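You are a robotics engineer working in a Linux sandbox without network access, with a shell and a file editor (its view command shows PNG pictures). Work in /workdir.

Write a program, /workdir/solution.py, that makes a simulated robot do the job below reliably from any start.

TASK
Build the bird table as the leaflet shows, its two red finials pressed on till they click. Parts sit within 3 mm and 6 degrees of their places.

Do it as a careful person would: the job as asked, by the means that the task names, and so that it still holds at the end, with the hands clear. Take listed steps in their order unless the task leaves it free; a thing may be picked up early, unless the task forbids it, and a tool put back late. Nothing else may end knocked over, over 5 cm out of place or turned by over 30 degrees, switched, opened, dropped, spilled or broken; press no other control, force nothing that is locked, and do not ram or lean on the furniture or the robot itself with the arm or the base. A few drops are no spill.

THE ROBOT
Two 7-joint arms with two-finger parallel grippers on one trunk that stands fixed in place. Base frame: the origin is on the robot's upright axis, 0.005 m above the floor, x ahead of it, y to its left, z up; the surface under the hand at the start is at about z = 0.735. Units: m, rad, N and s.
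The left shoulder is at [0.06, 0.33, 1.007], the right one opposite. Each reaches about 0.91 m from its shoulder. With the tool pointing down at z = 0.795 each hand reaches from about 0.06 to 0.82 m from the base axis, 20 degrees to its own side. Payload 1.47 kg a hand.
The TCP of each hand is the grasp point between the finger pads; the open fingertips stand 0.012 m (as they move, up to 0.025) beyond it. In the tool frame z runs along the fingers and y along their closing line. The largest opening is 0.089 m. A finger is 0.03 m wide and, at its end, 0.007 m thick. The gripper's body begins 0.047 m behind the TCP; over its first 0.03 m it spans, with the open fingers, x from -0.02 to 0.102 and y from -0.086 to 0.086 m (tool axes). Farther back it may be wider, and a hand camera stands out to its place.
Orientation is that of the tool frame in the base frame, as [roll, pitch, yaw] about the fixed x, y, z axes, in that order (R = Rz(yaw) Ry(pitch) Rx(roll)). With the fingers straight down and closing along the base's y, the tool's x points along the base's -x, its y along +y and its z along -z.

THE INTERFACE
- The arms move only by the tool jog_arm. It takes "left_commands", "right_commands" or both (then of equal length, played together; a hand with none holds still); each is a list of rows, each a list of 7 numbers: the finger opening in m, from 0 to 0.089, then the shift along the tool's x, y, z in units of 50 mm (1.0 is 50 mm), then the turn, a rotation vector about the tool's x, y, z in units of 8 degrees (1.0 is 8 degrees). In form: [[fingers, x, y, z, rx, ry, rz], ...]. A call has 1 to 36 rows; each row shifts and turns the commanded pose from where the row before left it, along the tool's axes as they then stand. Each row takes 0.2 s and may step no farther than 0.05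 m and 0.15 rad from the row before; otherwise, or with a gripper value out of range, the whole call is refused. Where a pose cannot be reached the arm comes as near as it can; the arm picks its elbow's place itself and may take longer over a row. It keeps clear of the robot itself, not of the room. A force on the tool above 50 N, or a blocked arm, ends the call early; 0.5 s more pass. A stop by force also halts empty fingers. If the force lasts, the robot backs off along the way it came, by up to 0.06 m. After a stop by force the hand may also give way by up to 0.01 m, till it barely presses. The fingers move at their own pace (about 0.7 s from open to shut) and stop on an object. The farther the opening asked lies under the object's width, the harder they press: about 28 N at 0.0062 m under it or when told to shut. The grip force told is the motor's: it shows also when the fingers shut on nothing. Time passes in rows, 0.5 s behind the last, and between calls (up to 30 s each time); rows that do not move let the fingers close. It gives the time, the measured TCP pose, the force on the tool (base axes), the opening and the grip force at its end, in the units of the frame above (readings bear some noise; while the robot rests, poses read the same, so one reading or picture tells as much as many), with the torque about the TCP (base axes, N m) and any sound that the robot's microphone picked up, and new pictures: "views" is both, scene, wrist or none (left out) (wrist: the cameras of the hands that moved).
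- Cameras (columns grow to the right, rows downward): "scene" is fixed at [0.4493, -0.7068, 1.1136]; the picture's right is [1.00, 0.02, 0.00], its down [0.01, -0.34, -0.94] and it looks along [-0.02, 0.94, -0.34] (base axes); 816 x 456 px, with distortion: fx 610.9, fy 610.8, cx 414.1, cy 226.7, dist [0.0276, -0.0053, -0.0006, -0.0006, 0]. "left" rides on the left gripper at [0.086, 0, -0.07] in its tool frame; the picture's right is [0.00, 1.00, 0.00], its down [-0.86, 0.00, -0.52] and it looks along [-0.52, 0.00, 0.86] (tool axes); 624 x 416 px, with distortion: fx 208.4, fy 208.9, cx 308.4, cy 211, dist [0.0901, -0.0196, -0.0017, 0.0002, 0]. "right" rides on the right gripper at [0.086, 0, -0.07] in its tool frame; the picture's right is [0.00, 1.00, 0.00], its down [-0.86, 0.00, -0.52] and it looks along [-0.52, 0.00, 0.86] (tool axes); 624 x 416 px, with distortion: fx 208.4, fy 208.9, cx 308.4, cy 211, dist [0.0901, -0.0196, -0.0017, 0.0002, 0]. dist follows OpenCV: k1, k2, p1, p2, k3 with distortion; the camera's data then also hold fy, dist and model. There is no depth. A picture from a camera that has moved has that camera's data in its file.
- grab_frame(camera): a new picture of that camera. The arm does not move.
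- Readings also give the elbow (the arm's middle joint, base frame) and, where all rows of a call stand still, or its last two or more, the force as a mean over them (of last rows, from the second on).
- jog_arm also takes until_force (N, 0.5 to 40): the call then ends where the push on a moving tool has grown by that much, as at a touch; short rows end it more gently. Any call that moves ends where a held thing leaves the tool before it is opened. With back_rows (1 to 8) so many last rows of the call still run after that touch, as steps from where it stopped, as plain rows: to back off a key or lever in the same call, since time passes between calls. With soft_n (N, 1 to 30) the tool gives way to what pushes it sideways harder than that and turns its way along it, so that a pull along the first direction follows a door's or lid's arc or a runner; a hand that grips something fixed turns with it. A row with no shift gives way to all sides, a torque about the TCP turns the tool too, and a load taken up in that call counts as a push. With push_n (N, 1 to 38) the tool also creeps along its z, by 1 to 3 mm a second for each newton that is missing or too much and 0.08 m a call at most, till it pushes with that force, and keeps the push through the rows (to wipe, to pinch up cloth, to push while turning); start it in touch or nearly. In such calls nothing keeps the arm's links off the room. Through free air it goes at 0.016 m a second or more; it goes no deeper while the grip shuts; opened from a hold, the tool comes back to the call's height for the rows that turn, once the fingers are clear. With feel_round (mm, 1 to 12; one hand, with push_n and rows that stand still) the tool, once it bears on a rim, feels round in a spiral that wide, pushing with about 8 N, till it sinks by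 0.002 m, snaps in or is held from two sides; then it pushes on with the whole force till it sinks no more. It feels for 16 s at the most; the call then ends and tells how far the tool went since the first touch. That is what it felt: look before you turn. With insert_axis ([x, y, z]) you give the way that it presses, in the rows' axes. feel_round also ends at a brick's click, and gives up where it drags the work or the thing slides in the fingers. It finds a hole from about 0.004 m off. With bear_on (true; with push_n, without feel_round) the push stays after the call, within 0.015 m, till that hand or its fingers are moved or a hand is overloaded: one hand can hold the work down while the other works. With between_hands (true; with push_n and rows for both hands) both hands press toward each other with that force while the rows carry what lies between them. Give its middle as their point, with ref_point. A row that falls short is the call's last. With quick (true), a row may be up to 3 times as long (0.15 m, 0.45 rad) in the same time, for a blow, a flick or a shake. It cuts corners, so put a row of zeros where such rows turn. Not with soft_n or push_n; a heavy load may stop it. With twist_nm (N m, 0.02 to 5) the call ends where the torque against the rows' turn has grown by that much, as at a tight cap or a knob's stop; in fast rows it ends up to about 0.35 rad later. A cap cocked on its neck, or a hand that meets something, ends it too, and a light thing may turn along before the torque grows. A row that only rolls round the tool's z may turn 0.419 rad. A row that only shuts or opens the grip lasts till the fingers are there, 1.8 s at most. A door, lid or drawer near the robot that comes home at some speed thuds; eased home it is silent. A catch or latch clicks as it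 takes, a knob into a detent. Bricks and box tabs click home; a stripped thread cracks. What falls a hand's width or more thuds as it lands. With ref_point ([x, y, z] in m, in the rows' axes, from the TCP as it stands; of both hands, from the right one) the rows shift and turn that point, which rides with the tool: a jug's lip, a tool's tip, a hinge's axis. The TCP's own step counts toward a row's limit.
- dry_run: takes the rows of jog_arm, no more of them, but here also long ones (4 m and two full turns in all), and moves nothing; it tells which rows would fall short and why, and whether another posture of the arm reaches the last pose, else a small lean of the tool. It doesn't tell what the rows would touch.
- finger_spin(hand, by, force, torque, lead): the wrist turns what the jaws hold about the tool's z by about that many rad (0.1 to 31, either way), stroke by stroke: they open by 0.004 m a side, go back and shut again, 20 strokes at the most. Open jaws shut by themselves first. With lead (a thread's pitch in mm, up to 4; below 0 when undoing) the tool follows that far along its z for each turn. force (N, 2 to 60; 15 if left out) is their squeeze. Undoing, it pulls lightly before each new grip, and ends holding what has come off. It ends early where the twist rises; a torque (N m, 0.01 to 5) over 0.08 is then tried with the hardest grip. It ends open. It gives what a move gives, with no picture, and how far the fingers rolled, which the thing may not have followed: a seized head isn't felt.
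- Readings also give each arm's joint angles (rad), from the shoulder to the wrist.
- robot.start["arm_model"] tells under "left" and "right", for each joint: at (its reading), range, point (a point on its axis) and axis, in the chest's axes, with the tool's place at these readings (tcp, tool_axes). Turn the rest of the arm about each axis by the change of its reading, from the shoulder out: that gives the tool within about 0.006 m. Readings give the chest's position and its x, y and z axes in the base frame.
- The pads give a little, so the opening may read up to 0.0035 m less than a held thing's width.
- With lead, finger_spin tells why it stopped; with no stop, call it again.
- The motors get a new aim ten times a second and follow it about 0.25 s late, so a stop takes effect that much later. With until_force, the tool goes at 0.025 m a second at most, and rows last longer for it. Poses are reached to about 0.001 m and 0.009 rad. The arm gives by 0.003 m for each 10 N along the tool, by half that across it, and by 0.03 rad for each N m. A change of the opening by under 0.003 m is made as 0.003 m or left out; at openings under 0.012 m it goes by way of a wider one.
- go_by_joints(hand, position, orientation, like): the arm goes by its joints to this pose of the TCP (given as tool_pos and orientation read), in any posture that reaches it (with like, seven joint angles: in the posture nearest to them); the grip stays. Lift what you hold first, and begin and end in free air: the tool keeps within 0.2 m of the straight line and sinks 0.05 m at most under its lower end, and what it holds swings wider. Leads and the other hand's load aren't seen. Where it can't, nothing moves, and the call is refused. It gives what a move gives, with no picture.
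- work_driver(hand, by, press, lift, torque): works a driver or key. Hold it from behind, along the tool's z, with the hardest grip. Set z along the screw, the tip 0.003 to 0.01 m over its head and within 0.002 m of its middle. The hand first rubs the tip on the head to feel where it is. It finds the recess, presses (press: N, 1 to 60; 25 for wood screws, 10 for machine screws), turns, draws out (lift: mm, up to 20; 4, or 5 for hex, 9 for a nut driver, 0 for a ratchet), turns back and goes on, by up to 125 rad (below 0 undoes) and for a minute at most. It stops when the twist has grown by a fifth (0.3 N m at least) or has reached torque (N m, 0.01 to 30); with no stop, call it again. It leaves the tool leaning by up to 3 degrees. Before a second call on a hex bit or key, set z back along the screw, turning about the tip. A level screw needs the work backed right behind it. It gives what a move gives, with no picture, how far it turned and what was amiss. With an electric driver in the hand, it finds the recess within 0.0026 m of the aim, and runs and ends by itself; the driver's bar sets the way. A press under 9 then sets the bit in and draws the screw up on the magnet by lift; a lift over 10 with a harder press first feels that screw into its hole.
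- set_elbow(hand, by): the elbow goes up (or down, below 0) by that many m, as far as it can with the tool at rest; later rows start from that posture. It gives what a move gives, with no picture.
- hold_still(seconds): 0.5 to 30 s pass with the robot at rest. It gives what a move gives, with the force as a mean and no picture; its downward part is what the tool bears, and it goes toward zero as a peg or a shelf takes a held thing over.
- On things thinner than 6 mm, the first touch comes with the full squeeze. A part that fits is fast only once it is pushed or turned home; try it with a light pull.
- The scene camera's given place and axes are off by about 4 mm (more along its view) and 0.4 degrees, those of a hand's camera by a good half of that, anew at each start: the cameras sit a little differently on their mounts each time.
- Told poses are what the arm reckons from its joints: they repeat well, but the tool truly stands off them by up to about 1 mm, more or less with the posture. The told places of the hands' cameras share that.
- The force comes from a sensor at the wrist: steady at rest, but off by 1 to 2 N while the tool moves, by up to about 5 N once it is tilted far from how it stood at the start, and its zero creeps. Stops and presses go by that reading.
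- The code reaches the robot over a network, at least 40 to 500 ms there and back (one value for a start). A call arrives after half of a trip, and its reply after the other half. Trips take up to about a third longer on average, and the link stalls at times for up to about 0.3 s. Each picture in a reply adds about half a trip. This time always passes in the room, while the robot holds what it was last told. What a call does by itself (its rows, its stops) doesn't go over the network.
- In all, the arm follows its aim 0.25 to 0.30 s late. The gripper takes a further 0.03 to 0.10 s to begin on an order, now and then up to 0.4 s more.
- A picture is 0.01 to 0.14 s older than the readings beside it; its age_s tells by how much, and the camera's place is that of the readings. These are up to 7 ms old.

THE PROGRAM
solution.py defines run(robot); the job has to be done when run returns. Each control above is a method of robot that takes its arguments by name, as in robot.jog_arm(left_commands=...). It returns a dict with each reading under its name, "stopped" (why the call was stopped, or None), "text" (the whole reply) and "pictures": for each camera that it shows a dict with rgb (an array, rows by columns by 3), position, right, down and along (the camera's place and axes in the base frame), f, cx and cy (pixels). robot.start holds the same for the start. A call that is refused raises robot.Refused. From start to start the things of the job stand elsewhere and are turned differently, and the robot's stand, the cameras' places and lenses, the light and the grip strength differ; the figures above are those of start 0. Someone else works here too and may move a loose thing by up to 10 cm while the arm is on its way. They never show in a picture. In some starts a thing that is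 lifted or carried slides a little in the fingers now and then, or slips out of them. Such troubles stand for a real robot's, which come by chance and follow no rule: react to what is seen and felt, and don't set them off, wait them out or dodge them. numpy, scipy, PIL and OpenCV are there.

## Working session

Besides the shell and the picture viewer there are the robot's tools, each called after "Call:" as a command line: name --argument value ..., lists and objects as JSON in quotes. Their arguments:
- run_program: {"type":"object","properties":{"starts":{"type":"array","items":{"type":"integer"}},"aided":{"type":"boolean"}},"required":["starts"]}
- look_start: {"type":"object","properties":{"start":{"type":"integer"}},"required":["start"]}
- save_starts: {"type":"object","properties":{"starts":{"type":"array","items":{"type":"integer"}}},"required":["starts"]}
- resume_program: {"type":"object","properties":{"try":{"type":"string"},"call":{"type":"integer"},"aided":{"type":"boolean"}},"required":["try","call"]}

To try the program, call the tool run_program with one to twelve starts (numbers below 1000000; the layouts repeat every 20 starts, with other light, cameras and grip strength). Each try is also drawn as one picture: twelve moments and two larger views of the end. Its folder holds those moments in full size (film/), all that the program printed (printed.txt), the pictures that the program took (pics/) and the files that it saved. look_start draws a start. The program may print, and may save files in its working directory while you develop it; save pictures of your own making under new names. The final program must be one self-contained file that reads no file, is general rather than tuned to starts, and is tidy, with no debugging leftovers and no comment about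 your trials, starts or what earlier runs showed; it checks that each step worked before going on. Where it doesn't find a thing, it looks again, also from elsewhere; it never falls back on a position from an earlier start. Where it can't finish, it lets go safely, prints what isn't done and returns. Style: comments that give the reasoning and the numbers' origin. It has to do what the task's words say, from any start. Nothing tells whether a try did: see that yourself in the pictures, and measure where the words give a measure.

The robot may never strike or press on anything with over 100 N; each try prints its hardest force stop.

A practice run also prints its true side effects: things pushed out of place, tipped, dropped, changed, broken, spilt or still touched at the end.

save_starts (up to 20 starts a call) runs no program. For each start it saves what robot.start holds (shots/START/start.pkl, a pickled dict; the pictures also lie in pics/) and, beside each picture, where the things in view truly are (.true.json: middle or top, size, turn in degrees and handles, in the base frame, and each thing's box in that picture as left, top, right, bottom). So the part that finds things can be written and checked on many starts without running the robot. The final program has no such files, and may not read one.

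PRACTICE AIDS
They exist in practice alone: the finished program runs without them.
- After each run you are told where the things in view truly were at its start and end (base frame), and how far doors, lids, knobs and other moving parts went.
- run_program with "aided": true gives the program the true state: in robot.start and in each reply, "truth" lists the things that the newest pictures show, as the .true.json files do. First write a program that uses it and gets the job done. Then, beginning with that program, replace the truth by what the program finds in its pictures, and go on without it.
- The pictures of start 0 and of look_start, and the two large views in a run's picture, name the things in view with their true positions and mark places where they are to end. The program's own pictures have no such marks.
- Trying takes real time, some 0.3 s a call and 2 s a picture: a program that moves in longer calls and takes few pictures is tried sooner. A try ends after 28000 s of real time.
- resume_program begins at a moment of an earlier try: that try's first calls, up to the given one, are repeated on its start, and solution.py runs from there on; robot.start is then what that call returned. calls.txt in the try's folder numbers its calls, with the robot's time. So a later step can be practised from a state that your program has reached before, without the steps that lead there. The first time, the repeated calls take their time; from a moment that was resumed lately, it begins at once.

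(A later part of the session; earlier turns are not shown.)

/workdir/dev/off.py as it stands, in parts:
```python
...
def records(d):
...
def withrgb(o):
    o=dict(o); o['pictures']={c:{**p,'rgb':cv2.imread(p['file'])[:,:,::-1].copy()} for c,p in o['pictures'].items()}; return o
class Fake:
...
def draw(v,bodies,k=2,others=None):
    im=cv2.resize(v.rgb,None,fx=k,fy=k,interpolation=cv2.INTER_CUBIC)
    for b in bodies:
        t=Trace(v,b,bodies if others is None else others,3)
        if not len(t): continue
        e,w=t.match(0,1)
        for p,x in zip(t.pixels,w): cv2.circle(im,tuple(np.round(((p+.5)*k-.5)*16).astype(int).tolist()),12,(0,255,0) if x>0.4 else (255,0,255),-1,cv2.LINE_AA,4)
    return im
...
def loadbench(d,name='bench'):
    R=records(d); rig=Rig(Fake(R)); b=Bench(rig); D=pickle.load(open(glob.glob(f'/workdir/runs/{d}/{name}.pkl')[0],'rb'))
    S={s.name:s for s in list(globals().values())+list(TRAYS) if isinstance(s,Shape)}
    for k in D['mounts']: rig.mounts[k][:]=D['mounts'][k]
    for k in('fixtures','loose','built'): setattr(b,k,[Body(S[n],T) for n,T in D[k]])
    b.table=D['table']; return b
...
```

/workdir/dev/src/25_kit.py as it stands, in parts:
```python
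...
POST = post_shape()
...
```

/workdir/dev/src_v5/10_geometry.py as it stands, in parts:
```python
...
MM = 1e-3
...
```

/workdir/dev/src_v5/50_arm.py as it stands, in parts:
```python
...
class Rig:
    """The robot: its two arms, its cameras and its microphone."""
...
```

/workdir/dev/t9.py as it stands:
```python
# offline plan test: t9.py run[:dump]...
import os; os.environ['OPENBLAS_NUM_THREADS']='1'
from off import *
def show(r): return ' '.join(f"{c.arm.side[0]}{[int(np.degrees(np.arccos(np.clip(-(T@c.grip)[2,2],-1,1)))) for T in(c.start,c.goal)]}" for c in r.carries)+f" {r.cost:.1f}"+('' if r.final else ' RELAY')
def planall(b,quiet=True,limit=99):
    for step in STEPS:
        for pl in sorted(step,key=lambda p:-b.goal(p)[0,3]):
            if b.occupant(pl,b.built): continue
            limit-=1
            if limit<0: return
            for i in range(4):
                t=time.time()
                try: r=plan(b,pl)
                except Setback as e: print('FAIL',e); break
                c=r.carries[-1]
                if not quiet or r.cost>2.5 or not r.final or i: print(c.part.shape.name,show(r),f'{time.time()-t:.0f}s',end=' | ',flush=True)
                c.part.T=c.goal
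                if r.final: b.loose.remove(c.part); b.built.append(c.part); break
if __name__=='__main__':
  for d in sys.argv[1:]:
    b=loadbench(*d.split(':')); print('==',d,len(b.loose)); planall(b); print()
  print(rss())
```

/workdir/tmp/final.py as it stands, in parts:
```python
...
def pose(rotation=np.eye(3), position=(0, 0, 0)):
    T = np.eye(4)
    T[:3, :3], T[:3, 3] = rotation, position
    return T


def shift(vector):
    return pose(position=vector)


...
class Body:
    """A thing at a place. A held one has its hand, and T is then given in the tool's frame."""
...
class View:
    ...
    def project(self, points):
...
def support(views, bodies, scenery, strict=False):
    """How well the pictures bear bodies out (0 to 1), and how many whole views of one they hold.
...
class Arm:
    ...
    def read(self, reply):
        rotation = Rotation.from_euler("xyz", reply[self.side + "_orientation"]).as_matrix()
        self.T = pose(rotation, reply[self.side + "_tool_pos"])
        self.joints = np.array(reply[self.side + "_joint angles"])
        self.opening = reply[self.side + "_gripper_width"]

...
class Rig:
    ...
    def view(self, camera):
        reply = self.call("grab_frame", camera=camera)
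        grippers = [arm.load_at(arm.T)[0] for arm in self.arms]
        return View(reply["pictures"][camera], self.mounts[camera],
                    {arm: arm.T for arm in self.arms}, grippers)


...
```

```bash
cd /workdir/dev; cat off.py | head -60; cat mk.sh; cat lg.sh; cat ev.sh; ls ../runs/035_start140 | head -50
```

```text
# offline helpers: load sources, replay recordings
import glob,os,pickle,time,sys,json
for _f in sorted(glob.glob('/workdir/dev/src/*.py')): exec(compile(open(_f).read(),_f,'exec'))
from util import save,sheet,label
np.set_printoptions(precision=2,suppress=True,linewidth=200)
def log(*a): print(*a)
def records(d):
    d=glob.glob('/workdir/runs/'+d)[0]; out=[]
    with open(d+'/rec.pkl','rb') as f:
        while True:
            try: out.append(pickle.load(f))
            except EOFError: break
    files={c:sorted(glob.glob(f'{d}/pics/*_{c}.png'),key=lambda p:int(os.path.basename(p).split('_')[0])) for c in('scene','left','right')}
    for n,k,o in out:
        if isinstance(o,dict):
            for c,p in o['pictures'].items(): p['file']=files[c].pop(0) if files[c] else None
    return out
def withrgb(o):
    o=dict(o); o['pictures']={c:{**p,'rgb':cv2.imread(p['file'])[:,:,::-1].copy()} for c,p in o['pictures'].items()}; return o
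class Fake:
    class Refused(Exception): pass
    def __init__(s,recs): s.recs=recs; s.start=withrgb(recs[0][2]); s.n=0
def allviews(d):
    R=records(d); rig=Rig(Fake(R)); V=[]
    for i,(n,k,o) in enumerate(R):
        if not isinstance(o,dict): continue
        for a in rig.arms:
            if a.side+'_tool_pos' in o: a.read(o)
        for c in o['pictures']:
            rig.robot.grab_frame=lambda camera: withrgb(o); v=rig.view(c); v.cam=c; v.n=i; V.append(v)
    return R,rig,V
def draw(v,bodies,k=2,others=None):
    im=cv2.resize(v.rgb,None,fx=k,fy=k,interpolation=cv2.INTER_CUBIC)
    for b in bodies:
        t=Trace(v,b,bodies if others is None else others,3)
        if not len(t): continue
        e,w=t.match(0,1)
        for p,x in zip(t.pixels,w): cv2.circle(im,tuple(np.round(((p+.5)*k-.5)*16).astype(int).tolist()),12,(0,255,0) if x>0.4 else (255,0,255),-1,cv2.LINE_AA,4)
    return im
def desc(b): return f"{b.shape.name} {b.centre/MM} {Rotation.from_matrix(b.T[:3,:3]).as_euler('xyz',degrees=True)}"
def loadscene(d):
    R,rig,V=allviews('00[67]_start'+str(d))
    B,m,sl=pickle.load(open(f'/workdir/tmp/scene{d}.pkl','rb'))
    for k in m: rig.mounts[k][:]=m[k]
    for v,s in zip(V,sl): v.slack[:]=s
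    S={s.name:s for s in globals().values() if isinstance(s,Shape)}; S.setdefault('tray',Shape("tray","grey",[Z]).block(329.6,299.6,11.3))
    return R,rig,V,[Body(S[n],T) for n,T in B]
def loadbench(d,name='bench'):
    R=records(d); rig=Rig(Fake(R)); b=Bench(rig); D=pickle.load(open(glob.glob(f'/workdir/runs/{d}/{name}.pkl')[0],'rb'))
    S={s.name:s for s in list(globals().values())+list(TRAYS) if isinstance(s,Shape)}
    for k in D['mounts']: rig.mounts[k][:]=D['mounts'][k]
    for k in('fixtures','loose','built'): setattr(b,k,[Body(S[n],T) for n,T in D[k]])
    b.table=D['table']; return b
def runviews(d,name='bench'):
    R,rig,V=allviews(d); b=loadbench(d,name)
    for k in rig.mounts: rig.mounts[k][:]=b.rig.mounts[k]
    return R,b,{v.n:v for v in V if v.n}
def crop(v,b,r=45,k=5,others=(),over=True):
    u,w=np.rint(v.project(moved(b.seen_at(v),b.shape.centre))).astype(int)
    im=draw(v,[b] if over else [],k,list(others)); im=cv2.copyMakeBorder(im,r*k,r*k,r*k,r*k,0)
#!/bin/bash
# dev build: sources + optional extra script + recorder
cd /workdir/dev; (echo "import os; os.environ['OPENBLAS_NUM_THREADS']='1'"; cat src/*.py "$@" rec.py) > ../solution.py; python -m pyflakes ../solution.py 2>/dev/null; python -c "import ast;ast.parse(open('../solution.py').read())"
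#!/bin/bash
# lg.sh run from to
awk -F'[][]' -v a=$2 -v b=$3 '$2>=a && $2<=b' /workdir/runs/$1/log.txt | tr -s ' ' | sed 's/\[ /[/g; s/ \]/]/g' | cut -c1-170
#!/bin/bash
# ev.sh run : only the notable events
grep -E "PLAN|SLID|SETBACK|TAPS|REFUSED|STOPPED|HEARD|Error|touched|wall [0-9]|DROPPED|UPRIGHT|GAVE|FLOOR" /workdir/runs/$1/log.txt | tr -s ' ' | sed "s/\[ /[/g; s/ \]/]/g; s/\.0\([],]\)/\1/g; s/[',]//g" | cut -c1-${2:-130}
bench.pkl
bench1.pkl
bench10.pkl
bench11.pkl
bench12.pkl
bench13.pkl
bench14.pkl
bench15.pkl
bench16.pkl
bench17.pkl
bench18.pkl
bench19.pkl
bench2.pkl
bench20.pkl
bench3.pkl
bench4.pkl
bench5.pkl
bench6.pkl
bench7.pkl
bench8.pkl
bench9.pkl
calls.txt
film
film.png
log.txt
notes.pkl
pics
printed.txt
rec.pkl
regroup188.pkl
regroup472.pkl
solution.py
```

```bash
cd /workdir/dev; ./lg.sh 032_start136 700 830 | grep -v -E "found|review|built|SITS|floor|belief" | head -60; echo; ./lg.sh 032_start137 660 800 | grep -v -E "found|review|built|SITS|floor|belief" | head -60
```

```text
[700] press 3.0 0.8 [-0.4 -0.4 0.8] False
[701] press 10 0.8 [-0.7 0. 1.7] False
[702] HEARD snap
[702] press 16 -0.6 [-0.4 0.1 1.5] True
[703] PLAN finial True 9.5 ('right', [5, 46], [-20.0, 0.0, -2.0]) ('left', [46, 0], [-0.0, 0.0, 45.0])
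[707] confirm 0.72 [0.01 0.07 0.] rival 0.74 1
[710] touched [0.9 0.63 -4.91 -0.08 0.1 -0.11] room 4.0 error -1.0
[712] confirm 0.73 [0.08 -0.06 1.14] rival 0.76 1
[713] gripped -0.2 [0.46 0.43 -1.3 -0.07 0.03 -0.24] [-0.4 -0.2 0.5]
[715] in hand 0.68 [-0.06 0.38 -0. -0.02 -0.25 -0.11] loose 0.72 [-0.73 0.32 1.37 -0. -2.52 -0.13] 
[718] in hand 0.61 [0.05 -0.18 -0.01 -0.09 -0.38 0.09] loose 0.66 [0.12 -0.1 -0.01 0.01 -2.18 -0.01] 
[723] in the air (np.float64(0.7185620261249042), np.float64(0.78)) [-0.15 -2.06 0.28 -0.62 -0.17 -0.16]
[726] in the air (np.float64(0.755820409603293), np.float64(1.62)) [-0.82 -2.14 1.12 -0.78 0.04 -0.16]
[727] gripped -0.4 [0.44 -0.16 -0.94 -0.02 0.38 -0.14] [0.4 -0.3 0.3]
[728] HEARD thud
[728] STOPPED stopped in row 1 (left hand): the held thing left the tool; the commanded pose is now the measured one
[730] in hand 0.02 [0.02 -0.03 -0. 0.01 0.01 -0.01] loose 0.09 [0.37 0.05 0.4 -0.02 9.35 0.02] 
[734] SETBACK the finial slipped out of the fingers
[745] PLAN finial True 10.2 ('right', [3, 42], [-22.0, 0.0, -4.0]) ('left', [42, 14], [-4.0, 0.0, 46.0])
[748] confirm 0.79 [-0.24 0.77 0.] rival 0.79 0
[751] confirm 0.81 [-0.03 -0.19 0.36] rival 0.46 38
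[752] gripped -1.0 [0.15 0.09 0.26 -0.09 0.02 -0.07] [-0.6 -0.7 2.4]
[754] in hand 0.71 [-0.23 0.18 -0. -0.02 -0.29 -0.03] loose 0.72 [-0.77 0.18 0.77 -0.02 -1.23 -0.03] 
[756] in hand 0.6 [-0.01 0.02 -0. 0.01 -0.28 -0.01] loose 0.61 [0.42 0.06 -0.11 0.03 -0.65 -0.04] 
[761] in the air (np.float64(0.6349215772242859), np.float64(0.94)) [0.24 0.79 0.76 -0.09 -0.27 0.07]
[764] in the air (np.float64(0.6908491679211367), np.float64(1.8599999999999999)) [0.17 0.65 0.77 -0.55 -0.51 0.08]
[765] gripped -1.3 [0.58 0.09 1.05 0.58 -0.18 -0.01] [0.1 0.9 1.1]
[766] HEARD thud
[766] STOPPED stopped in row 1 (left hand): the held thing left the tool; the commanded pose is now the measured one
[768] in hand 0.12 [0.02 0.02 0. 0. 0.06 -0.] loose 0.28 [0.15 -0.02 -0.7 -0. 8.31 -0.] 
[771] SETBACK the finial slipped out of the fingers
[782] PLAN finial False 6.6 ('right', [47, 45], [-22.0, 0.0, 32.0])
[785] confirm 0.75 [0.58 -0.33 -0.01] rival 0.79 3
[788] touched [1.81 -0.42 -0.83 0.08 0.06 -0.04] room 1.5 error -0.4
[790] confirm 0.55 [1.7 -0.9 1.25] rival 0.75 1
[791] gripped -0.8 [0.16 -0.16 -2.25 0.45 0.06 -0.33] [-0.3 -0.6 1.]
[793] in hand 0.58 [0.01 0.14 0. -0.02 0.08 -0.02] loose 0.6 [-0.17 0.13 0.54 -0.02 2.63 -0.03] 
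[797] in hand 0.31 [0.05 0.15 0. 0.02 0.02 -0.02] loose 0.4 [-0.28 0.19 0.64 0.02 -1.74 -0.03] 
[799] put down [0.13 0.26 1.09]
[801] PLAN finial True 1.5 ('left', [0, 0], [-0.0, 0.0, 29.0])
[809] confirm 0.77 [1.02 -0.33 0.] rival 0.49 5
[812] touched [0.13 0.67 -4.32 -0.09 0. -0.01] room 4.0 error -0.3
[814] confirm 0.78 [-0.2 -0.43 1.06] rival 0.79 1
[815] gripped 0.3 [0.46 -0.02 -1.26 -0.09 0. -0.23] [-1. 0. 0.3]
[817] in hand 0.64 [-0.12 -0.01 -0. 0.01 0.03 -0.] loose 0.64 [0.2 -0. -0.46 0.01 -0.4 -0.] 
[821] in hand 0.71 [-0.13 0.12 -0. 0.04 -0.06 -0.] loose 0.73 [0.69 0.14 -1.35 -0.03 -1.49 0.] 
[823] in hand 0.69 [-0.12 0.03 -0. -0.02 -0.07 -0.] loose 0.71 [1.37 0.12 -1.99 -0.04 -1.62 0.] 
[823] mates 1 [-0.4 0.03 0.01 -0. 0. 0.]
[825] down 3.0 [-0.39 0.5 10.26] [-1.1 0.3 0.5]
[826] down 6.0 [-0.5 0.19 9.76] [-1. 0.4 0.2]
[828] down 3.0 [-0.37 0.85 1.86] [-1. 0.2 1.1]
[828] TAPS finial 2 1.9

[665] confirm 0.87 [1.03 0.73 0.03] rival 0.79 3
[668] confirm 0.91 [-2.19 1.05 1.29] rival 0.9 1
[669] gripped -1.0 [1.12 -0.38 -2.15 0.01 0.07 -0.2] [0.6 0.3 0.4]
[671] in hand 0.69 [-0.16 0.4 -0. 0.11 -0.16 0.28] loose 0.73 [-0.48 0.37 -0.09 0.11 -0.98 0.3] 
[676] in hand 0.65 [-0.28 -0. 0. -0.02 -0.17 0.1] loose 0.65 [-0.42 0.01 0.01 -0.03 -0.3 0.08] 
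[681] in the air (np.float64(0.4137592422100634), np.float64(0.84)) [2.25 0.43 2.71 -0.11 0.09 -0.22]
[684] in the air (np.float64(0.4507058847820472), np.float64(1.5884615384615386)) [2.7 0.44 2.45 -0.53 0.12 -0.21]
[685] gripped -1.2 [-0.34 0.24 1.13 0.26 0.07 -0.26] [-1.6 1.8 -1.6]
[686] HEARD thud
[686] STOPPED stopped in row 1 (left hand): the held thing left the tool; the commanded pose is now the measured one
[688] in hand 0.0 [0. 0. -0. -0. 0. -0.] loose 0.12 [0.72 -0.02 -5.96 0. 1.19 0.01] 
[690] SETBACK the finial slipped out of the fingers
[701] PLAN finial True 10.3 ('right', [3, 38], [22.0, 0.0, -4.0]) ('left', [38, 14], [-1.0, 0.0, 46.0])
[704] confirm 0.77 [-0.53 -0.49 0.01] rival 0.8 1
[707] confirm 0.77 [0.41 0.35 1.19] rival 0.71 1
[708] gripped -1.0 [0.46 -0.07 -1.38 -0.1 -0.14 -0.22] [0.9 0.3 0.2]
[710] in hand 0.65 [0.21 0.27 0. -0.02 0.03 0.09] loose 0.7 [1.03 0.28 0.83 -0.02 6.23 0.07] 
[713] in hand 0.62 [-0.48 0.29 0. 0.04 0.34 0.08] loose 0.7 [0.79 0.37 0.6 0.03 6.55 0.1] 
[718] in the air (np.float64(0.43520781477366616), np.float64(0.9)) [0.42 0.82 2.23 -0.53 0.91 -0.09]
[721] in the air (np.float64(0.5230106437675294), np.float64(1.8383673469387756)) [-0.04 0.5 3.65 -1.47 1.94 -0.08]
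[722] gripped -1.6 [-0.52 0.46 -0.62 0.91 1.27 0.26] [-2.5 -0.6 -0.8]
[725] in hand 0.63 [0.09 0.28 0. -0.02 0.27 -0.06] loose 0.65 [-0.18 0.29 0.02 -0.02 1.03 -0.07] 
[730] in hand 0.61 [0.25 0.02 0. -0.04 0.14 -0.] loose 0.63 [-0.31 0.05 0.85 -0.05 1.09 -0.] 
[732] in hand 0.63 [0.08 -0.08 0. -0.07 0.11 0.01] loose 0.64 [-0.46 -0.04 0.64 -0.12 0.97 0.01] 
[732] mates 1 [0.8 -0.08 -0.03 0. -0. -0.]
[734] down 3.0 [0.61 -0.02 5.52] [0. 0.1 0.2]
[735] down 6.0 [1.12 -0.16 5.61] [-0.3 0.3 0.3]
[737] down 3.0 [0.97 -0.95 6.31] [-0.1 0.2 -0.1]
[738] down 6.0 [1.22 -1. 6.31] [-0.2 0.4 0.3]
[738] wiggle
[740] down 3.0 [1.32 -1.01 6.41] [-0.3 0.6 0.]
[741] down 6.0 [1.13 -1.03 6.51] [-0.1 0.4 0.3]
[743] down 3.0 [0.46 -0. 8.22] [0.1 0.2 0.]
[744] down 6.0 [1.38 -0.05 8.31] [-0.2 0.2 -0.2]
[745] STOPPED stopped in row 2 (left hand): the held thing left the tool; the commanded pose is now the measured one
[747] SETBACK the finial slipped out of the fingers
[764] press 3.0 1.1 [0.1 0.3 0.3] False
[765] HEARD snap
[765] press 10 -0.1 [-0.7 0.6 1.] True
[766] PLAN finial False 12.5 ('right', [3, 3], [-22.0, 0.0, 30.0])
[771] confirm 0.75 [-0.76 1.45 0.01] rival 0.76 2
[774] touched [0.59 -0.25 -3.75 -0.03 -0.13 -0.01] room 2.75 error -1.0
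[776] confirm 0.75 [-0.42 -0.23 2.5] rival 0.4 38
[777] gripped -0.4 [0.61 0.15 -2.72 -0.04 -0.13 0.17] [0.8 0.5 0.1]
[779] in hand 0.78 [0.31 0.33 0. -0.01 -0.08 0.06] loose 0.8 [0.69 0.34 -0.31 -0.03 0.58 0.05] 
[783] in hand 0.82 [-0.06 0.34 -0. -0.01 0.07 0.09] loose 0.82 [0.03 0.34 -0.1 0.01 0.23 0.09] 
[785] put down [0.23 0.68 0.38]
[787] PLAN finial False 6.5 ('right', [48, 45], [-22.0, 0.0, 32.0])
[791] confirm 0.77 [-1.07 0.9 -0.01] rival 0.8 2
[794] touched [2.11 0.6 -1.82 0.09 0.08 0.] room 1.75 error -1.0
[796] confirm 0.69 [-0.44 -0.13 0.86] rival 0.66 1
[797] gripped -0.4 [-0.26 0.77 -0.76 0.29 0.08 -0.08] [0.6 0.8 0.1]
[799] in hand 0.63 [0.22 0.19 -0. -0.03 0.08 0.01] loose 0.64 [0.2 0.17 0.03 -0.04 0.86 0.02] 
```

```bash
cd /workdir/dev; for d in ../runs/01[89]* ../runs/03[125]*; do ./ev.sh $(basename $d) 150 | grep -E "PLAN (finial|post|apple|seed)" | grep -v -E "True [0-3]\.?[0-9]? " | sed "s/^/$(basename $d) /"; done
```

```text
018_start75 [467] PLAN finial False 6.4 (left [47 45] [-22 0 32])
018_start75 [480] PLAN finial False 6.5 (left [49 45] [-22 0 32])
018_start75 [536] PLAN finial False 6.7 (right [47 45] [22 0 32])
018_start78 [530] PLAN finial False 6.8 (left [50 45] [-24 0 31])
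018_start79 [525] PLAN finial False 6.5 (right [49 45] [-22 0 32])
018_start79 [581] PLAN finial False 6.4 (right [47 45] [-22 0 32])
018_start80 [539] PLAN finial False 6.5 (left [49 45] [-22 0 32])
018_start83 [521] PLAN finial False 6.4 (right [47 45] [-22 0 32])
018_start84 [551] PLAN finial False 7.7 (right [50 45] [-22 0 32])
018_start84 [931] PLAN finial False 6.7 (right [49 45] [-24 0 31])
018_start84 [1104] PLAN finial False 11.8 (right [2 3] [21 0 17])
018_start84 [1123] PLAN finial False 7.7 (left [48 45] [-22 0 32])
018_start85 [453] PLAN finial True 4.1 (left [30 29] [1 0 32])
018_start85 [488] PLAN finial False 4.3 (right [15 14] [-5 0 32])
018_start86 [458] PLAN finial True 4.1 (right [29 29] [-1 0 32])
018_start86 [489] PLAN finial False 6.5 (right [48 44] [22 0 32])
018_start86 [515] PLAN finial False 6.5 (right [47 44] [22 0 32])
018_start87 [493] PLAN finial False 12.8 (right [3 3] [-22 -11 16])
018_start87 [510] PLAN finial False 6.6 (left [48 45] [-22 0 32])
019_start88 [552] PLAN finial True 4.2 (right [29 29] [1 0 32])
019_start88 [591] PLAN finial False 12.8 (right [4 3] [22 -12 16])
019_start88 [610] PLAN finial False 6.6 (right [48 45] [-22 0 32])
019_start92 [832] PLAN finial False 12.9 (right [15 3] [-24 -6 16])
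019_start92 [853] PLAN finial False 6.5 (left [48 45] [-22 0 32])
019_start92 [877] PLAN finial False 6.5 (right [49 45] [-22 0 32])
019_start92 [923] PLAN finial True 10.0 (right [0 89] [0 0 -14]) (left [90 0] [-10 0 43])
019_start92 [1189] PLAN finial True 10.5 (right [2 52] [22 0 -4]) (left [52 14] [5 0 47])
019_start93 [489] PLAN finial False 6.5 (right [49 45] [-22 0 32])
019_start93 [545] PLAN finial False 6.4 (right [48 45] [-22 0 32])
019_start94 [632] PLAN finial False 11.6 (right [3 3] [20 0 8])
019_start94 [651] PLAN finial False 7.0 (right [48 45] [-22 0 32])
019_start94 [709] PLAN finial True 10.3 (right [1 46] [21 0 -2]) (left [46 0] [-0 0 45])
019_start94 [723] PLAN finial True 10.3 (right [3 42] [-22 0 -4]) (left [42 14] [-4 0 46])
019_start95 [502] PLAN finial False 6.4 (right [47 44] [22 0 32])
019_start95 [562] PLAN finial False 6.6 (right [46 44] [22 0 32])
019_start96 [553] PLAN finial False 6.5 (right [48 45] [-22 0 32])
019_start96 [612] PLAN finial True 9.4 (right [4 46] [-20 0 -2]) (left [46 0] [-0 0 45])
019_start96 [689] PLAN finial True 9.4 (left [2 46] [-22 0 -4]) (right [46 0] [-10 0 43])
019_start98 [589] PLAN finial False 7.0 (right [50 45] [-24 0 31])
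019_start99 [520] PLAN finial False 6.6 (left [49 45] [-22 0 32])
019_start99 [581] PLAN finial False 6.5 (right [47 44] [22 0 32])
031_start112 [608] PLAN finial False 12.7 (right [15 3] [-22 0 -4])
031_start112 [629] PLAN finial False 6.6 (right [48 45] [-24 0 31])
031_start113 [508] PLAN finial False 6.6 (right [50 45] [-22 0 32])
031_start113 [567] PLAN finial False 6.5 (right [49 45] [-22 0 32])
031_start114 [530] PLAN finial True 10.3 (right [2 45] [-22 0 0]) (left [45 15] [4 0 46])
031_start114 [580] PLAN finial False 11.7 (right [2 3] [20 0 8])
031_start114 [600] PLAN finial False 6.5 (right [48 45] [-22 0 32])
031_start115 [532] PLAN finial False 6.4 (right [47 44] [22 0 32])
031_start115 [548] PLAN finial False 6.5 (left [48 45] [-22 0 32])
031_start115 [604] PLAN finial False 6.7 (right [47 45] [-24 0 31])
031_start116 [798] PLAN finial False 6.6 (right [47 44] [24 0 31])
031_start116 [813] PLAN finial True 9.1 (right [47 44] [-24 0 31])
031_start116 [857] PLAN finial True 9.4 (right [3 46] [-20 0 -2]) (left [46 0] [-0 0 45])
031_start118 [527] PLAN finial False 7.0 (left [50 45] [-24 0 31])
031_start119 [568] PLAN finial False 6.4 (right [50 45] [-22 0 32])
031_start119 [625] PLAN finial False 6.4 (right [49 45] [-22 0 32])
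031_start120 [605] PLAN finial False 6.5 (left [49 45] [-22 0 32])
031_start123 [602] PLAN finial False 6.6 (right [48 44] [24 0 31])
032_start124 [533] PLAN finial False 7.5 (right [47 45] [-22 0 32])
032_start124 [615] PLAN finial False 11.8 (right [3 3] [-21 0 17])
032_start124 [636] PLAN finial False 6.6 (left [48 45] [-22 0 32])
032_start125 [485] PLAN finial True 4.2 (left [30 29] [-1 0 32])
032_start125 [518] PLAN finial False 4.3 (right [15 14] [-5 0 32])
032_start127 [538] PLAN finial False 12.8 (right [3 3] [19 -14 16])
032_start127 [556] PLAN finial False 6.6 (left [48 45] [-22 0 32])
032_start128 [652] PLAN finial False 12.8 (right [3 3] [22 -12 16])
032_start128 [671] PLAN finial False 6.5 (left [48 45] [-22 0 32])
032_start130 [563] PLAN finial False 7.5 (left [47 44] [24 0 31])
032_start130 [617] PLAN finial False 11.8 (right [12 11] [23 0 11])
032_start130 [638] PLAN finial False 6.6 (right [48 45] [-22 0 32])
032_start131 [518] PLAN finial False 11.7 (right [2 3] [21 0 17])
032_start131 [539] PLAN finial False 6.7 (right [48 44] [24 0 31])
032_start131 [559] PLAN finial False 6.7 (right [49 45] [-24 0 31])
032_start131 [582] PLAN finial True 9.7 (right [4 46] [21 0 -2]) (left [46 0] [-0 0 45])
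032_start131 [628] PLAN finial False 13.0 (right [15 3] [-24 -6 16])
032_start131 [649] PLAN finial False 6.5 (right [48 45] [-22 0 32])
032_start136 [644] PLAN finial False 6.5 (right [46 45] [-22 0 32])
032_start136 [703] PLAN finial True 9.5 (right [5 46] [-20 0 -2]) (left [46 0] [-0 0 45])
032_start136 [745] PLAN finial True 10.2 (right [3 42] [-22 0 -4]) (left [42 14] [-4 0 46])
032_start136 [782] PLAN finial False 6.6 (right [47 45] [-22 0 32])
032_start137 [659] PLAN finial True 12.6 (right [37 90] [-17 0 -11]) (left [90 15] [-6 0 44])
032_start137 [701] PLAN finial True 10.3 (right [3 38] [22 0 -4]) (left [38 14] [-1 0 46])
032_start137 [766] PLAN finial False 12.5 (right [3 3] [-22 0 30])
032_start137 [787] PLAN finial False 6.5 (right [48 45] [-22 0 32])
032_start138 [591] PLAN finial False 7.1 (right [50 45] [-24 0 31])
032_start157 [603] PLAN finial False 13.5 (right [6 41] [-24 0 16])
032_start157 [623] PLAN finial False 7.4 (left [48 45] [-24 0 31])
032_start157 [683] PLAN finial False 12.7 (right [11 11] [-24 0 29])
032_start157 [703] PLAN finial False 6.5 (left [48 45] [-24 0 31])
035_start132 [579] PLAN finial False 12.8 (right [15 3] [-24 -6 16])
035_start132 [600] PLAN finial False 6.5 (left [48 45] [-22 0 32])
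035_start133 [300] PLAN post False 9.4 (left [14 0] [-20 0 10])
035_start133 [318] PLAN post True 6.0 (left [45 44] [21 0 87])
035_start133 [418] PLAN post False 8.3 (left [6 0] [20 0 80])
035_start133 [436] PLAN post True 6.0 (left [45 44] [21 0 87])
035_start133 [568] PLAN post True 6.1 (right [47 44] [-21 0 87])
035_start133 [810] PLAN finial False 6.5 (right [48 45] [-22 0 32])
035_start133 [877] PLAN finial False 6.4 (right [58 29] [-21 0 36])
035_start134 [568] PLAN finial True 10.3 (right [3 45] [-22 0 0]) (left [45 14] [4 0 46])
035_start134 [591] PLAN finial False 11.7 (right [3 3] [-20 0 7])
035_start134 [610] PLAN finial False 7.0 (right [48 45] [-22 0 32])
035_start134 [670] PLAN finial False 12.9 (right [3 3] [22 -12 16])
035_start134 [689] PLAN finial False 6.5 (left [48 45] [-22 0 32])
035_start135 [669] PLAN finial False 6.4 (right [48 44] [22 0 32])
035_start135 [738] PLAN finial False 6.5 (right [47 45] [-22 0 32])
035_start135 [797] PLAN finial False 6.6 (right [47 44] [22 0 32])
035_start139 [556] PLAN finial False 6.6 (right [49 45] [-22 0 32])
035_start139 [614] PLAN finial False 6.5 (right [49 45] [-22 0 32])
035_start140 [579] PLAN finial False 6.7 (left [50 45] [-24 0 31])
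035_start143 [559] PLAN finial False 6.5 (right [47 44] [22 0 32])
035_start143 [581] PLAN finial False 6.7 (right [48 45] [-24 0 31])
035_start144 [563] PLAN finial True 9.2 (right [47 45] [-24 0 31])
035_start144 [615] PLAN finial False 11.5 (right [2 3] [-21 0 17])
035_start144 [634] PLAN finial False 6.4 (left [48 45] [-22 0 32])
035_start145 [508] PLAN finial True 4.1 (left [30 29] [-1 0 32])
035_start145 [549] PLAN finial False 4.3 (right [15 14] [-5 0 32])
035_start146 [496] PLAN finial True 4.1 (right [30 29] [-1 0 32])
035_start146 [533] PLAN finial False 6.6 (right [48 44] [24 0 31])
```

```bash
cd /workdir/dev; cat t31.py; ls ../runs/035_start133 | grep -E "regroup"; ./lg.sh 035_start133 220 600 | grep -v -E "built|SITS|floor|belief" | head -120
```

```text
from t9 import *
d,name,shape=sys.argv[1:4]
b=loadbench(d,name)
for x in b.loose+b.fixtures+b.built[:1]: print(desc(x))
pl=[p for p in PLACES if p.shape.name==shape and not b.occupant(p,b.built)][0]; goal=b.goal(pl); print('goal',goal[:3,3])
for part in [x for x in b.loose if x.shape is pl.shape]:
    for arm in b.rig.arms:
        s=Stance(b,arm,part,part.T); g=Stance(b,arm,part,goal)
        for nm,(u,v) in dict(start=(s,s),goal=(g,g),both=(s,g)).items():
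            fin=np.isfinite(u.costs).sum()
            c=best_carry(u,v); print(arm.side,nm,fin,c and (round(c.cost,1),show(Route(c.cost,[c],True)),(c.grip[:3,3]/MM).round()))
try: print(show(plan(b,pl)))
except Setback as e: print(e)
regroup248.pkl
regroup418.pkl
regroup568.pkl
regroup761.pkl
regroup845.pkl
[220] confirm 0.61 [0.45 -0.35 0.] rival 0.61 0
[223] confirm 0.66 [0.21 0.01 -0.32] rival 0.73 0
[224] gripped -0.1 [-0.12 0.02 0.16 0.08 -0.18 0.18] [-0.1 0.1 0.2]
[226] in hand 0.57 [-0.16 0.01 -0. 0.16 0.39 0.] loose 0.59 [-0.24 0.01 -0.08 0.15 0.57 0.] 
[228] STOPPED stopped (left hand): the held thing left the tool; the commanded pose is now the measured one
[229] SETBACK the post slipped out of the fingers
[238] found 1 0.39 post [488.58 377.15 755.16] [-0.51 76.18 -70.52] 0.29
[238] found 1 0.11 post [465.02 369.64 734.67] [80.21 83.47 -0.02] 0.21
[248] review 0.5 4.0 post [488.58 377.15 755.16] [-0.51 76.18 -70.52]
[248] PLAN post True 0.4 ('left', [0, 0], [-0.0, 0.0, 93.0])
[252] confirm 0.72 [-0.5 -0.45 0.02] rival 0.72 1
[255] confirm 0.72 [0.28 0.02 0.48] rival 0.72 0
[256] gripped -0.1 [0.26 0.09 -0.62 -0.1 0.14 -0.26] [-0.1 0.7 0.5]
[258] in hand 0.72 [0.06 0.24 0. -0.03 0.36 0.] loose 0.72 [-0.4 0.25 0.41 -0.02 0.72 0.] 
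[262] in hand 0.55 [-0.19 -0.06 -0. 0.02 -0.11 0.] loose 0.55 [-0.73 -0.05 0.37 0.02 0.06 0.] 
[264] in hand 0.57 [-0.07 0.15 0. -0.02 -0.04 0.] loose 0.56 [-0.49 0.16 0.35 -0.02 0.18 0.] 
[264] mates 1 [-0.13 0.21 0.09 0.04 -0. 0.01]
[266] down 3.0 [0.13 -0.23 0.21] [0. 0.8 1.]
[266] TAPS post 1 0.2
[272] PLAN post True 0.8 ('left', [0, 0], [-0.0, 0.0, 93.0])
[276] confirm 0.63 [0.78 -0.12 -0.01] rival 0.64 1
[279] confirm 0.65 [0.34 -0.05 -0.44] rival 0.66 0
[280] gripped -0.1 [-0.31 0.21 0.4 -0.13 -0.1 0.16] [-0.6 0.6 0.7]
[282] in hand 0.64 [-0.39 0.05 -0.01 -0.08 0.48 -0.] loose 0.68 [-0.46 0.03 -0.4 -0.11 0.69 0.] 
[286] in hand 0.45 [-0.15 -0.4 -0. -0.04 -0.16 0.01] loose 0.46 [-0.1 -0.41 -0.2 -0.03 -0.41 0.01] 
[288] in hand 0.41 [-0.23 0.59 -0. 0.27 -0.13 -0.01] loose 0.41 [-0.11 0.6 -0.37 0.27 -0.15 -0.01] 
[288] mates 1 [0.01 0.51 -0.08 -0.04 0.01 0.32]
[290] down 3.0 [0.07 0.16 11.93] [-0.1 0.3 0.5]
[292] down 3.0 [0.13 0.43 11.73] [-0.4 0.6 0.8]
[294] down 3.0 [0.41 -0.11 -0.38] [-0.2 0.3 0.7]
[294] TAPS post 3 -0.4
[300] PLAN post False 9.4 ('left', [14, 0], [-20.0, 0.0, 10.0])
[304] confirm 0.6 [-0.82 0.78 -0.] rival 0.66 3
[307] confirm 0.6 [-0.08 0.32 0.57] rival 0.65 2
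[308] gripped -0.1 [0.41 -0.38 -0.64 0.11 -0.02 0.09] [-0.2 0.9 0.9]
[310] in hand 0.44 [-0.39 0.31 -0.01 -0.07 -0.24 0.22] loose 0.47 [-0.65 0.32 -0.18 -0.08 -0.62 0.34] 
[314] in hand 0.6 [0.17 0.12 0. -0. -0.23 0.06] loose 0.62 [-0.26 0.13 0.59 0. -0.64 0.07] 
[316] put down [0.33 -0.45 2.14]
[318] PLAN post True 6.0 ('left', [45, 44], [21.0, 0.0, 87.0])
[322] confirm 0.35 [1.71 -0.09 0.01] rival 0.6 6
[325] touched [-1.7 0.07 -1.65 -0.15 0.02 -0.24] room 2.5 error 0.1
[327] confirm 0.32 [0.3 -0.3 0.3] rival 0.32 217
[328] gripped -0.1 [-0.2 0.52 -0.06 0.01 0.01 -0.19] [-0.8 0.4 1.2]
[330] in hand 0.38 [-0.04 0.04 -0. -0.01 0.46 -0.01] loose 0.43 [0.1 0.09 1.8 -0.02 7.17 0.01] 
[334] in hand 0.23 [-0.27 -0.02 0. -0.23 0.02 -0.] loose 0.56 [0.09 -0.02 15.76 -0.03 1.98 -0.01] SLID
[334] SETBACK the post has slid in the fingers
[338] in hand 0.57 [0.5 0.32 -0. 0.03 -0.31 0.04] loose 0.66 [0.66 0.32 -14.85 -0.06 0.31 0.04] 
[340] put down [0.79 0.33 -15.25]
[353] review 0.03 4.0 post [390. 390. 795.18] [0. 0. 90.]
[353] found 1 0.4 post [414.1 325.01 740.16] [-89.26 57.02 -160.8] 0.33
[353] found 1 0.4 post [414.14 325.07 740.31] [-84.48 86.92 -155.9] 0.23
[361] review 0.43 4.0 post [414.1 325.01 740.16] [-89.26 57.02 -160.8]
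[361] found 1 0.38 post [414.11 325.12 739.04] [91.23 20.9 19.45] 0.32
[361] found 1 0.24 post [691.11 300.8 753.46] [90.22 83.57 -171.23] 0.25
[369] review 0.35 4.0 post [414.1 324.99 739.14] [-91.34 57.01 -162.13]
[369] found 2 0.14 post [731.69 193.27 741.45] [92.84 83.57 -174.67] 0.27
[369] found 2 0.12 post [719.17 318.94 759.32] [107.32 83.26 -164.21] 0.24
[369] found 2 0.09 post [548.06 235.59 798.73] [113.17 82.99 125.74] 0.19
[369] found 2 0.3 post [409.75 323.81 740.59] [90.69 -12.27 18.96] 0.29
[369] found 2 0.3 post [409.67 323.91 740.64] [91.27 56.56 20.16] 0.26
[369] found 2 0.3 post [409.67 323.91 740.64] [91.27 56.56 20.16] 0.26
[377] found 1 0.42 post [414.53 325.16 740.68] [-91.23 48.16 -162.34] 0.33
[377] found 1 0.43 post [414.48 325.25 740.85] [-91.71 43.6 -162.55] 0.33
[386] review 0.28 3.0 post [414.48 325.25 740.85] [-91.71 43.6 -162.55]
[386] found 1 0.1 post [724.41 298.69 751.99] [111.73 83.01 22.78] 0.21
[386] found 1 0.17 post [740.58 268.44 803.88] [-3.31 1.92 -8.5] 0.16
[394] found 1 0.31 post [408.84 321.19 740.2] [107.17 83.23 36.05] 0.31
[394] found 1 0.24 post [469.59 268.46 765.96] [72.99 59.22 -178.02] 0.21
[402] found 2 0.13 post [566.57 284.61 863.38] [101.61 83.41 6.14] 0.18
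[402] found 2 0.18 post [544.3 341.67 781.6] [76.73 50.36 -81.71] 0.18
[402] found 2 0.18 post [579.74 351.93 765.87] [-35.26 83.2 149.67] 0.19
[402] found 2 0.37 post [410.08 322.98 740.85] [-87.79 46.83 -159.16] 0.34
[402] found 2 0.22 post [405.37 347.93 742.85] [85.97 64.62 -163.09] 0.24
[402] found 2 0.12 post [494.55 232.78 749.33] [95.34 65.58 -167.2] 0.24
[410] review 0.31 3.7 post [410.08 322.98 740.85] [-87.79 46.83 -159.16]
[410] found 2 0.11 post [728.18 246.01 751.23] [131.94 81.26 47.68] 0.23
[410] found 2 0.13 post [727.55 318.34 759.24] [84.77 83.55 0.73] 0.28
[410] found 2 0.21 post [728.27 229.22 789.37] [132.56 67.95 -146.98] 0.21
[410] found 2 0.22 post [740.7 234.24 793.12] [-18.48 -6.91 162.31] 0.24
[410] found 2 0.23 post [732.87 230.12 766.97] [160.16 77.35 67.08] 0.24
[410] found 2 0.17 post [725.91 245.59 761.9] [-66.05 65.54 -152.4] 0.27
[418] review 0.47 2.0 finial [692.7 -69.56 750.16] [-122.37 81.24 149.78]
[418] found 2 0.1 post [558.29 15.5 762.79] [44.73 81.2 152.36] 0.2
[418] found 2 0.19 post [543.84 82.33 774.96] [-81.6 25.86 -171.51] 0.2
[418] found 2 0.19 post [523.22 67.64 779.66] [105.06 83.38 -151.09] 0.19
[418] found 2 0.31 post [411.96 324.75 738.62] [-87.04 60.59 -157.95] 0.35
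[418] found 2 0.36 post [413.83 325.34 743.] [114.29 79.23 41.58] 0.32
[418] found 2 0.37 post [413.66 325.93 744.43] [102.73 59.4 28.78] 0.32
[418] PLAN post False 8.3 ('left', [6, 0], [20.0, 0.0, 80.0])
[422] confirm 0.38 [-0.08 0.13 -0.02] rival 0.48 139
[425] confirm 0.38 [-0.96 0.1 -0.53] rival 0.36 5
[426] gripped -0.4 [-0.24 0.23 0.83 -0.05 0.05 -0.73] [-0.9 0.8 0.2]
[428] in hand 0.35 [-0.25 -0.05 -0. 0.03 0.17 -0.23] loose 0.58 [0.71 0.08 -0.12 0.04 6.04 -0.73] SLID
[432] in hand 0.58 [0.34 -0.35 0.01 0.03 0.37 0.09] loose 0.62 [-0.2 -0.34 0.89 0.04 0.2 0.04] 
[434] put down [0.56 -0.32 0.19]
[436] PLAN post True 6.0 ('left', [45, 44], [21.0, 0.0, 87.0])
[440] confirm 0.58 [1.24 -1.01 0.02] rival 0.59 1
[443] touched [-1.82 -0.57 -1.55 0.16 -0.09 0.2] room 2.5 error 0.1
[445] confirm 0.55 [-0.03 0.63 0.35] rival 0.49 224
[446] gripped -0.4 [0.12 -0.18 -1.01 -0.07 -0.12 -0.04] [-1.2 0.2 1.1]
[448] in hand 0.51 [-0.03 0.31 -0.01 -0.04 0.26 -0.83] loose 0.57 [-0.73 -0.06 0.21 0.01 0.9 -0.11] 
[453] in hand 0.43 [-0.49 0.3 0. 0.33 0.27 0.04] loose 0.66 [0.1 0.41 3.05 0.06 2.64 0.06] SLID
[455] in hand 0.55 [0.34 -0.2 -0. -0.1 -0.3 -0.03] loose 0.58 [0.08 -0.21 -2.97 0.02 -0.75 -0.03] 
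[455] mates 1 [-0.33 0.09 -0.12 0.02 0.06 0.12]
[457] down 3.0 [-0.16 0.26 11.01] [0.5 1.3 0.7]
[459] down 3.0 [-0.34 0.16 11.17] [0.6 0.7 0.9]
[461] down 3.0 [0.02 -0.41 11.07] [0.4 1. 0.8]
[463] down 3.0 [0.14 0.34 10.97] [0.1 0.9 0.8]
[465] down 3.0 [-1.09 -0.49 11.07] [0.4 0.9 0.8]
[467] down 3.0 [0.68 -0.14 10.96] [0.3 1. 0.8]
[469] down 3.0 [-0.47 0.33 10.87] [0.6 0.9 0.7]
[471] down 3.0 [-0.47 -1.09 10.97] [0.5 1. 0.8]
[473] down 3.0 [0.65 0.37 11.06] [0.5 1.1 1.2]
[475] down 3.0 [-0.95 -0.21 10.67] [0.3 1.2 0.8]
[478] REFUSED go_by_joints it found no way there; nothing moved
[480] REFUSED go_by_joints it found no way there; nothing moved
[482] REFUSED go_by_joints it found no way there; nothing moved
[482] SETBACK go_by_joints was refused: it found no way there; nothing moved
[484] REFUSED go_by_joints it found no way there; nothing moved
[488] in hand 0.62 [0.66 0.1 -0. 0.07 -0.68 0.01] loose 0.6 [-0.53 -0.07 -3.94 0.44 -5.41 0.01] 
```

```bash
cd /workdir/dev; cat > t43.py <<'E'
from off import *
d='035_start133'
R=records(d); rig=Rig(Fake(R)); b=loadbench(d,'regroup418')
for k in rig.mounts: rig.mounts[k][:]=b.rig.mounts[k]
V=[]
for i,(n,k,o) in enumerate(R):
    if not isinstance(o,dict): continue
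    for a in rig.arms:
        if a.side+'_tool_pos' in o: a.read(o)
    if 341<=i<=361 or i in(422,425,322,327):
      for c in o['pictures']:
        rig.robot.grab_frame=lambda camera: withrgb(o); v=rig.view(c); v.n=i; V.append(v)
print([v.n for v in V])
T=pose(Rotation.from_euler('xyz',[-89.26,57.02,-160.8],degrees=True).as_matrix(),np.array([414.1,325.01,740.16])*MM)@shift(-POST.centre)
p=Body(POST,T); print(b.table)
ims=[]
for v in V:
    if v.n in(322,327): continue
    print(v.n,support([v],[p],[]),support([v],[p],[],True))
    u,w=np.rint(v.project(p.centre)).astype(int); k=4;r=70
    im=cv2.copyMakeBorder(draw(v,[p],k,[]),r*k,r*k,r*k,r*k,0)[w*k:w*k+2*r*k,u*k:u*k+2*r*k]
    ims.append(im)
ims=ims[:4]+ims[-2:]
cv2.imwrite('/workdir/tmp/a.png',np.vstack([np.hstack(ims[:3]),np.hstack(ims[3:])])[:,:,::-1])
E
python t43.py
```

```text
[322, 327, 347, 349, 351, 353, 355, 357, 359, 361, 422, 425]
0.7301763130845993
347 (np.float64(0.4395635207514548), np.float64(1.0)) (np.float64(0.399050323178555), np.float64(1.0))
349 (np.float64(0.34550310926780153), np.float64(1.0)) (np.float64(0.326580377300111), np.float64(1.0))
351 (np.float64(0.39384547733541114), np.float64(1.0)) (np.float64(0.3361124529262884), np.float64(1.0))
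353 (np.float64(0.510459144415612), np.float64(1.0)) (np.float64(0.47875497275783996), np.float64(1.0))
355 (np.float64(0.26835222378268847), np.float64(1.0)) (np.float64(0.21459629059520002), np.float64(1.0))
357 (np.float64(0.43973698970025393), np.float64(1.0)) (np.float64(0.40085701974103505), np.float64(1.0))
359 (np.float64(0.3855997754790672), np.float64(1.0)) (np.float64(0.30387599083303407), np.float64(1.0))
361 (np.float64(0.5438577883931179), np.float64(1.0)) (np.float64(0.4772867210416273), np.float64(1.0))
422 (np.float64(0.4046749020387501), np.float64(1.0)) (np.float64(0.3201381009891888), np.float64(1.0))
425 (np.float64(0.16772865584786661), np.float64(1.0)) (np.float64(0.14581437301471867), np.float64(1.0))
```

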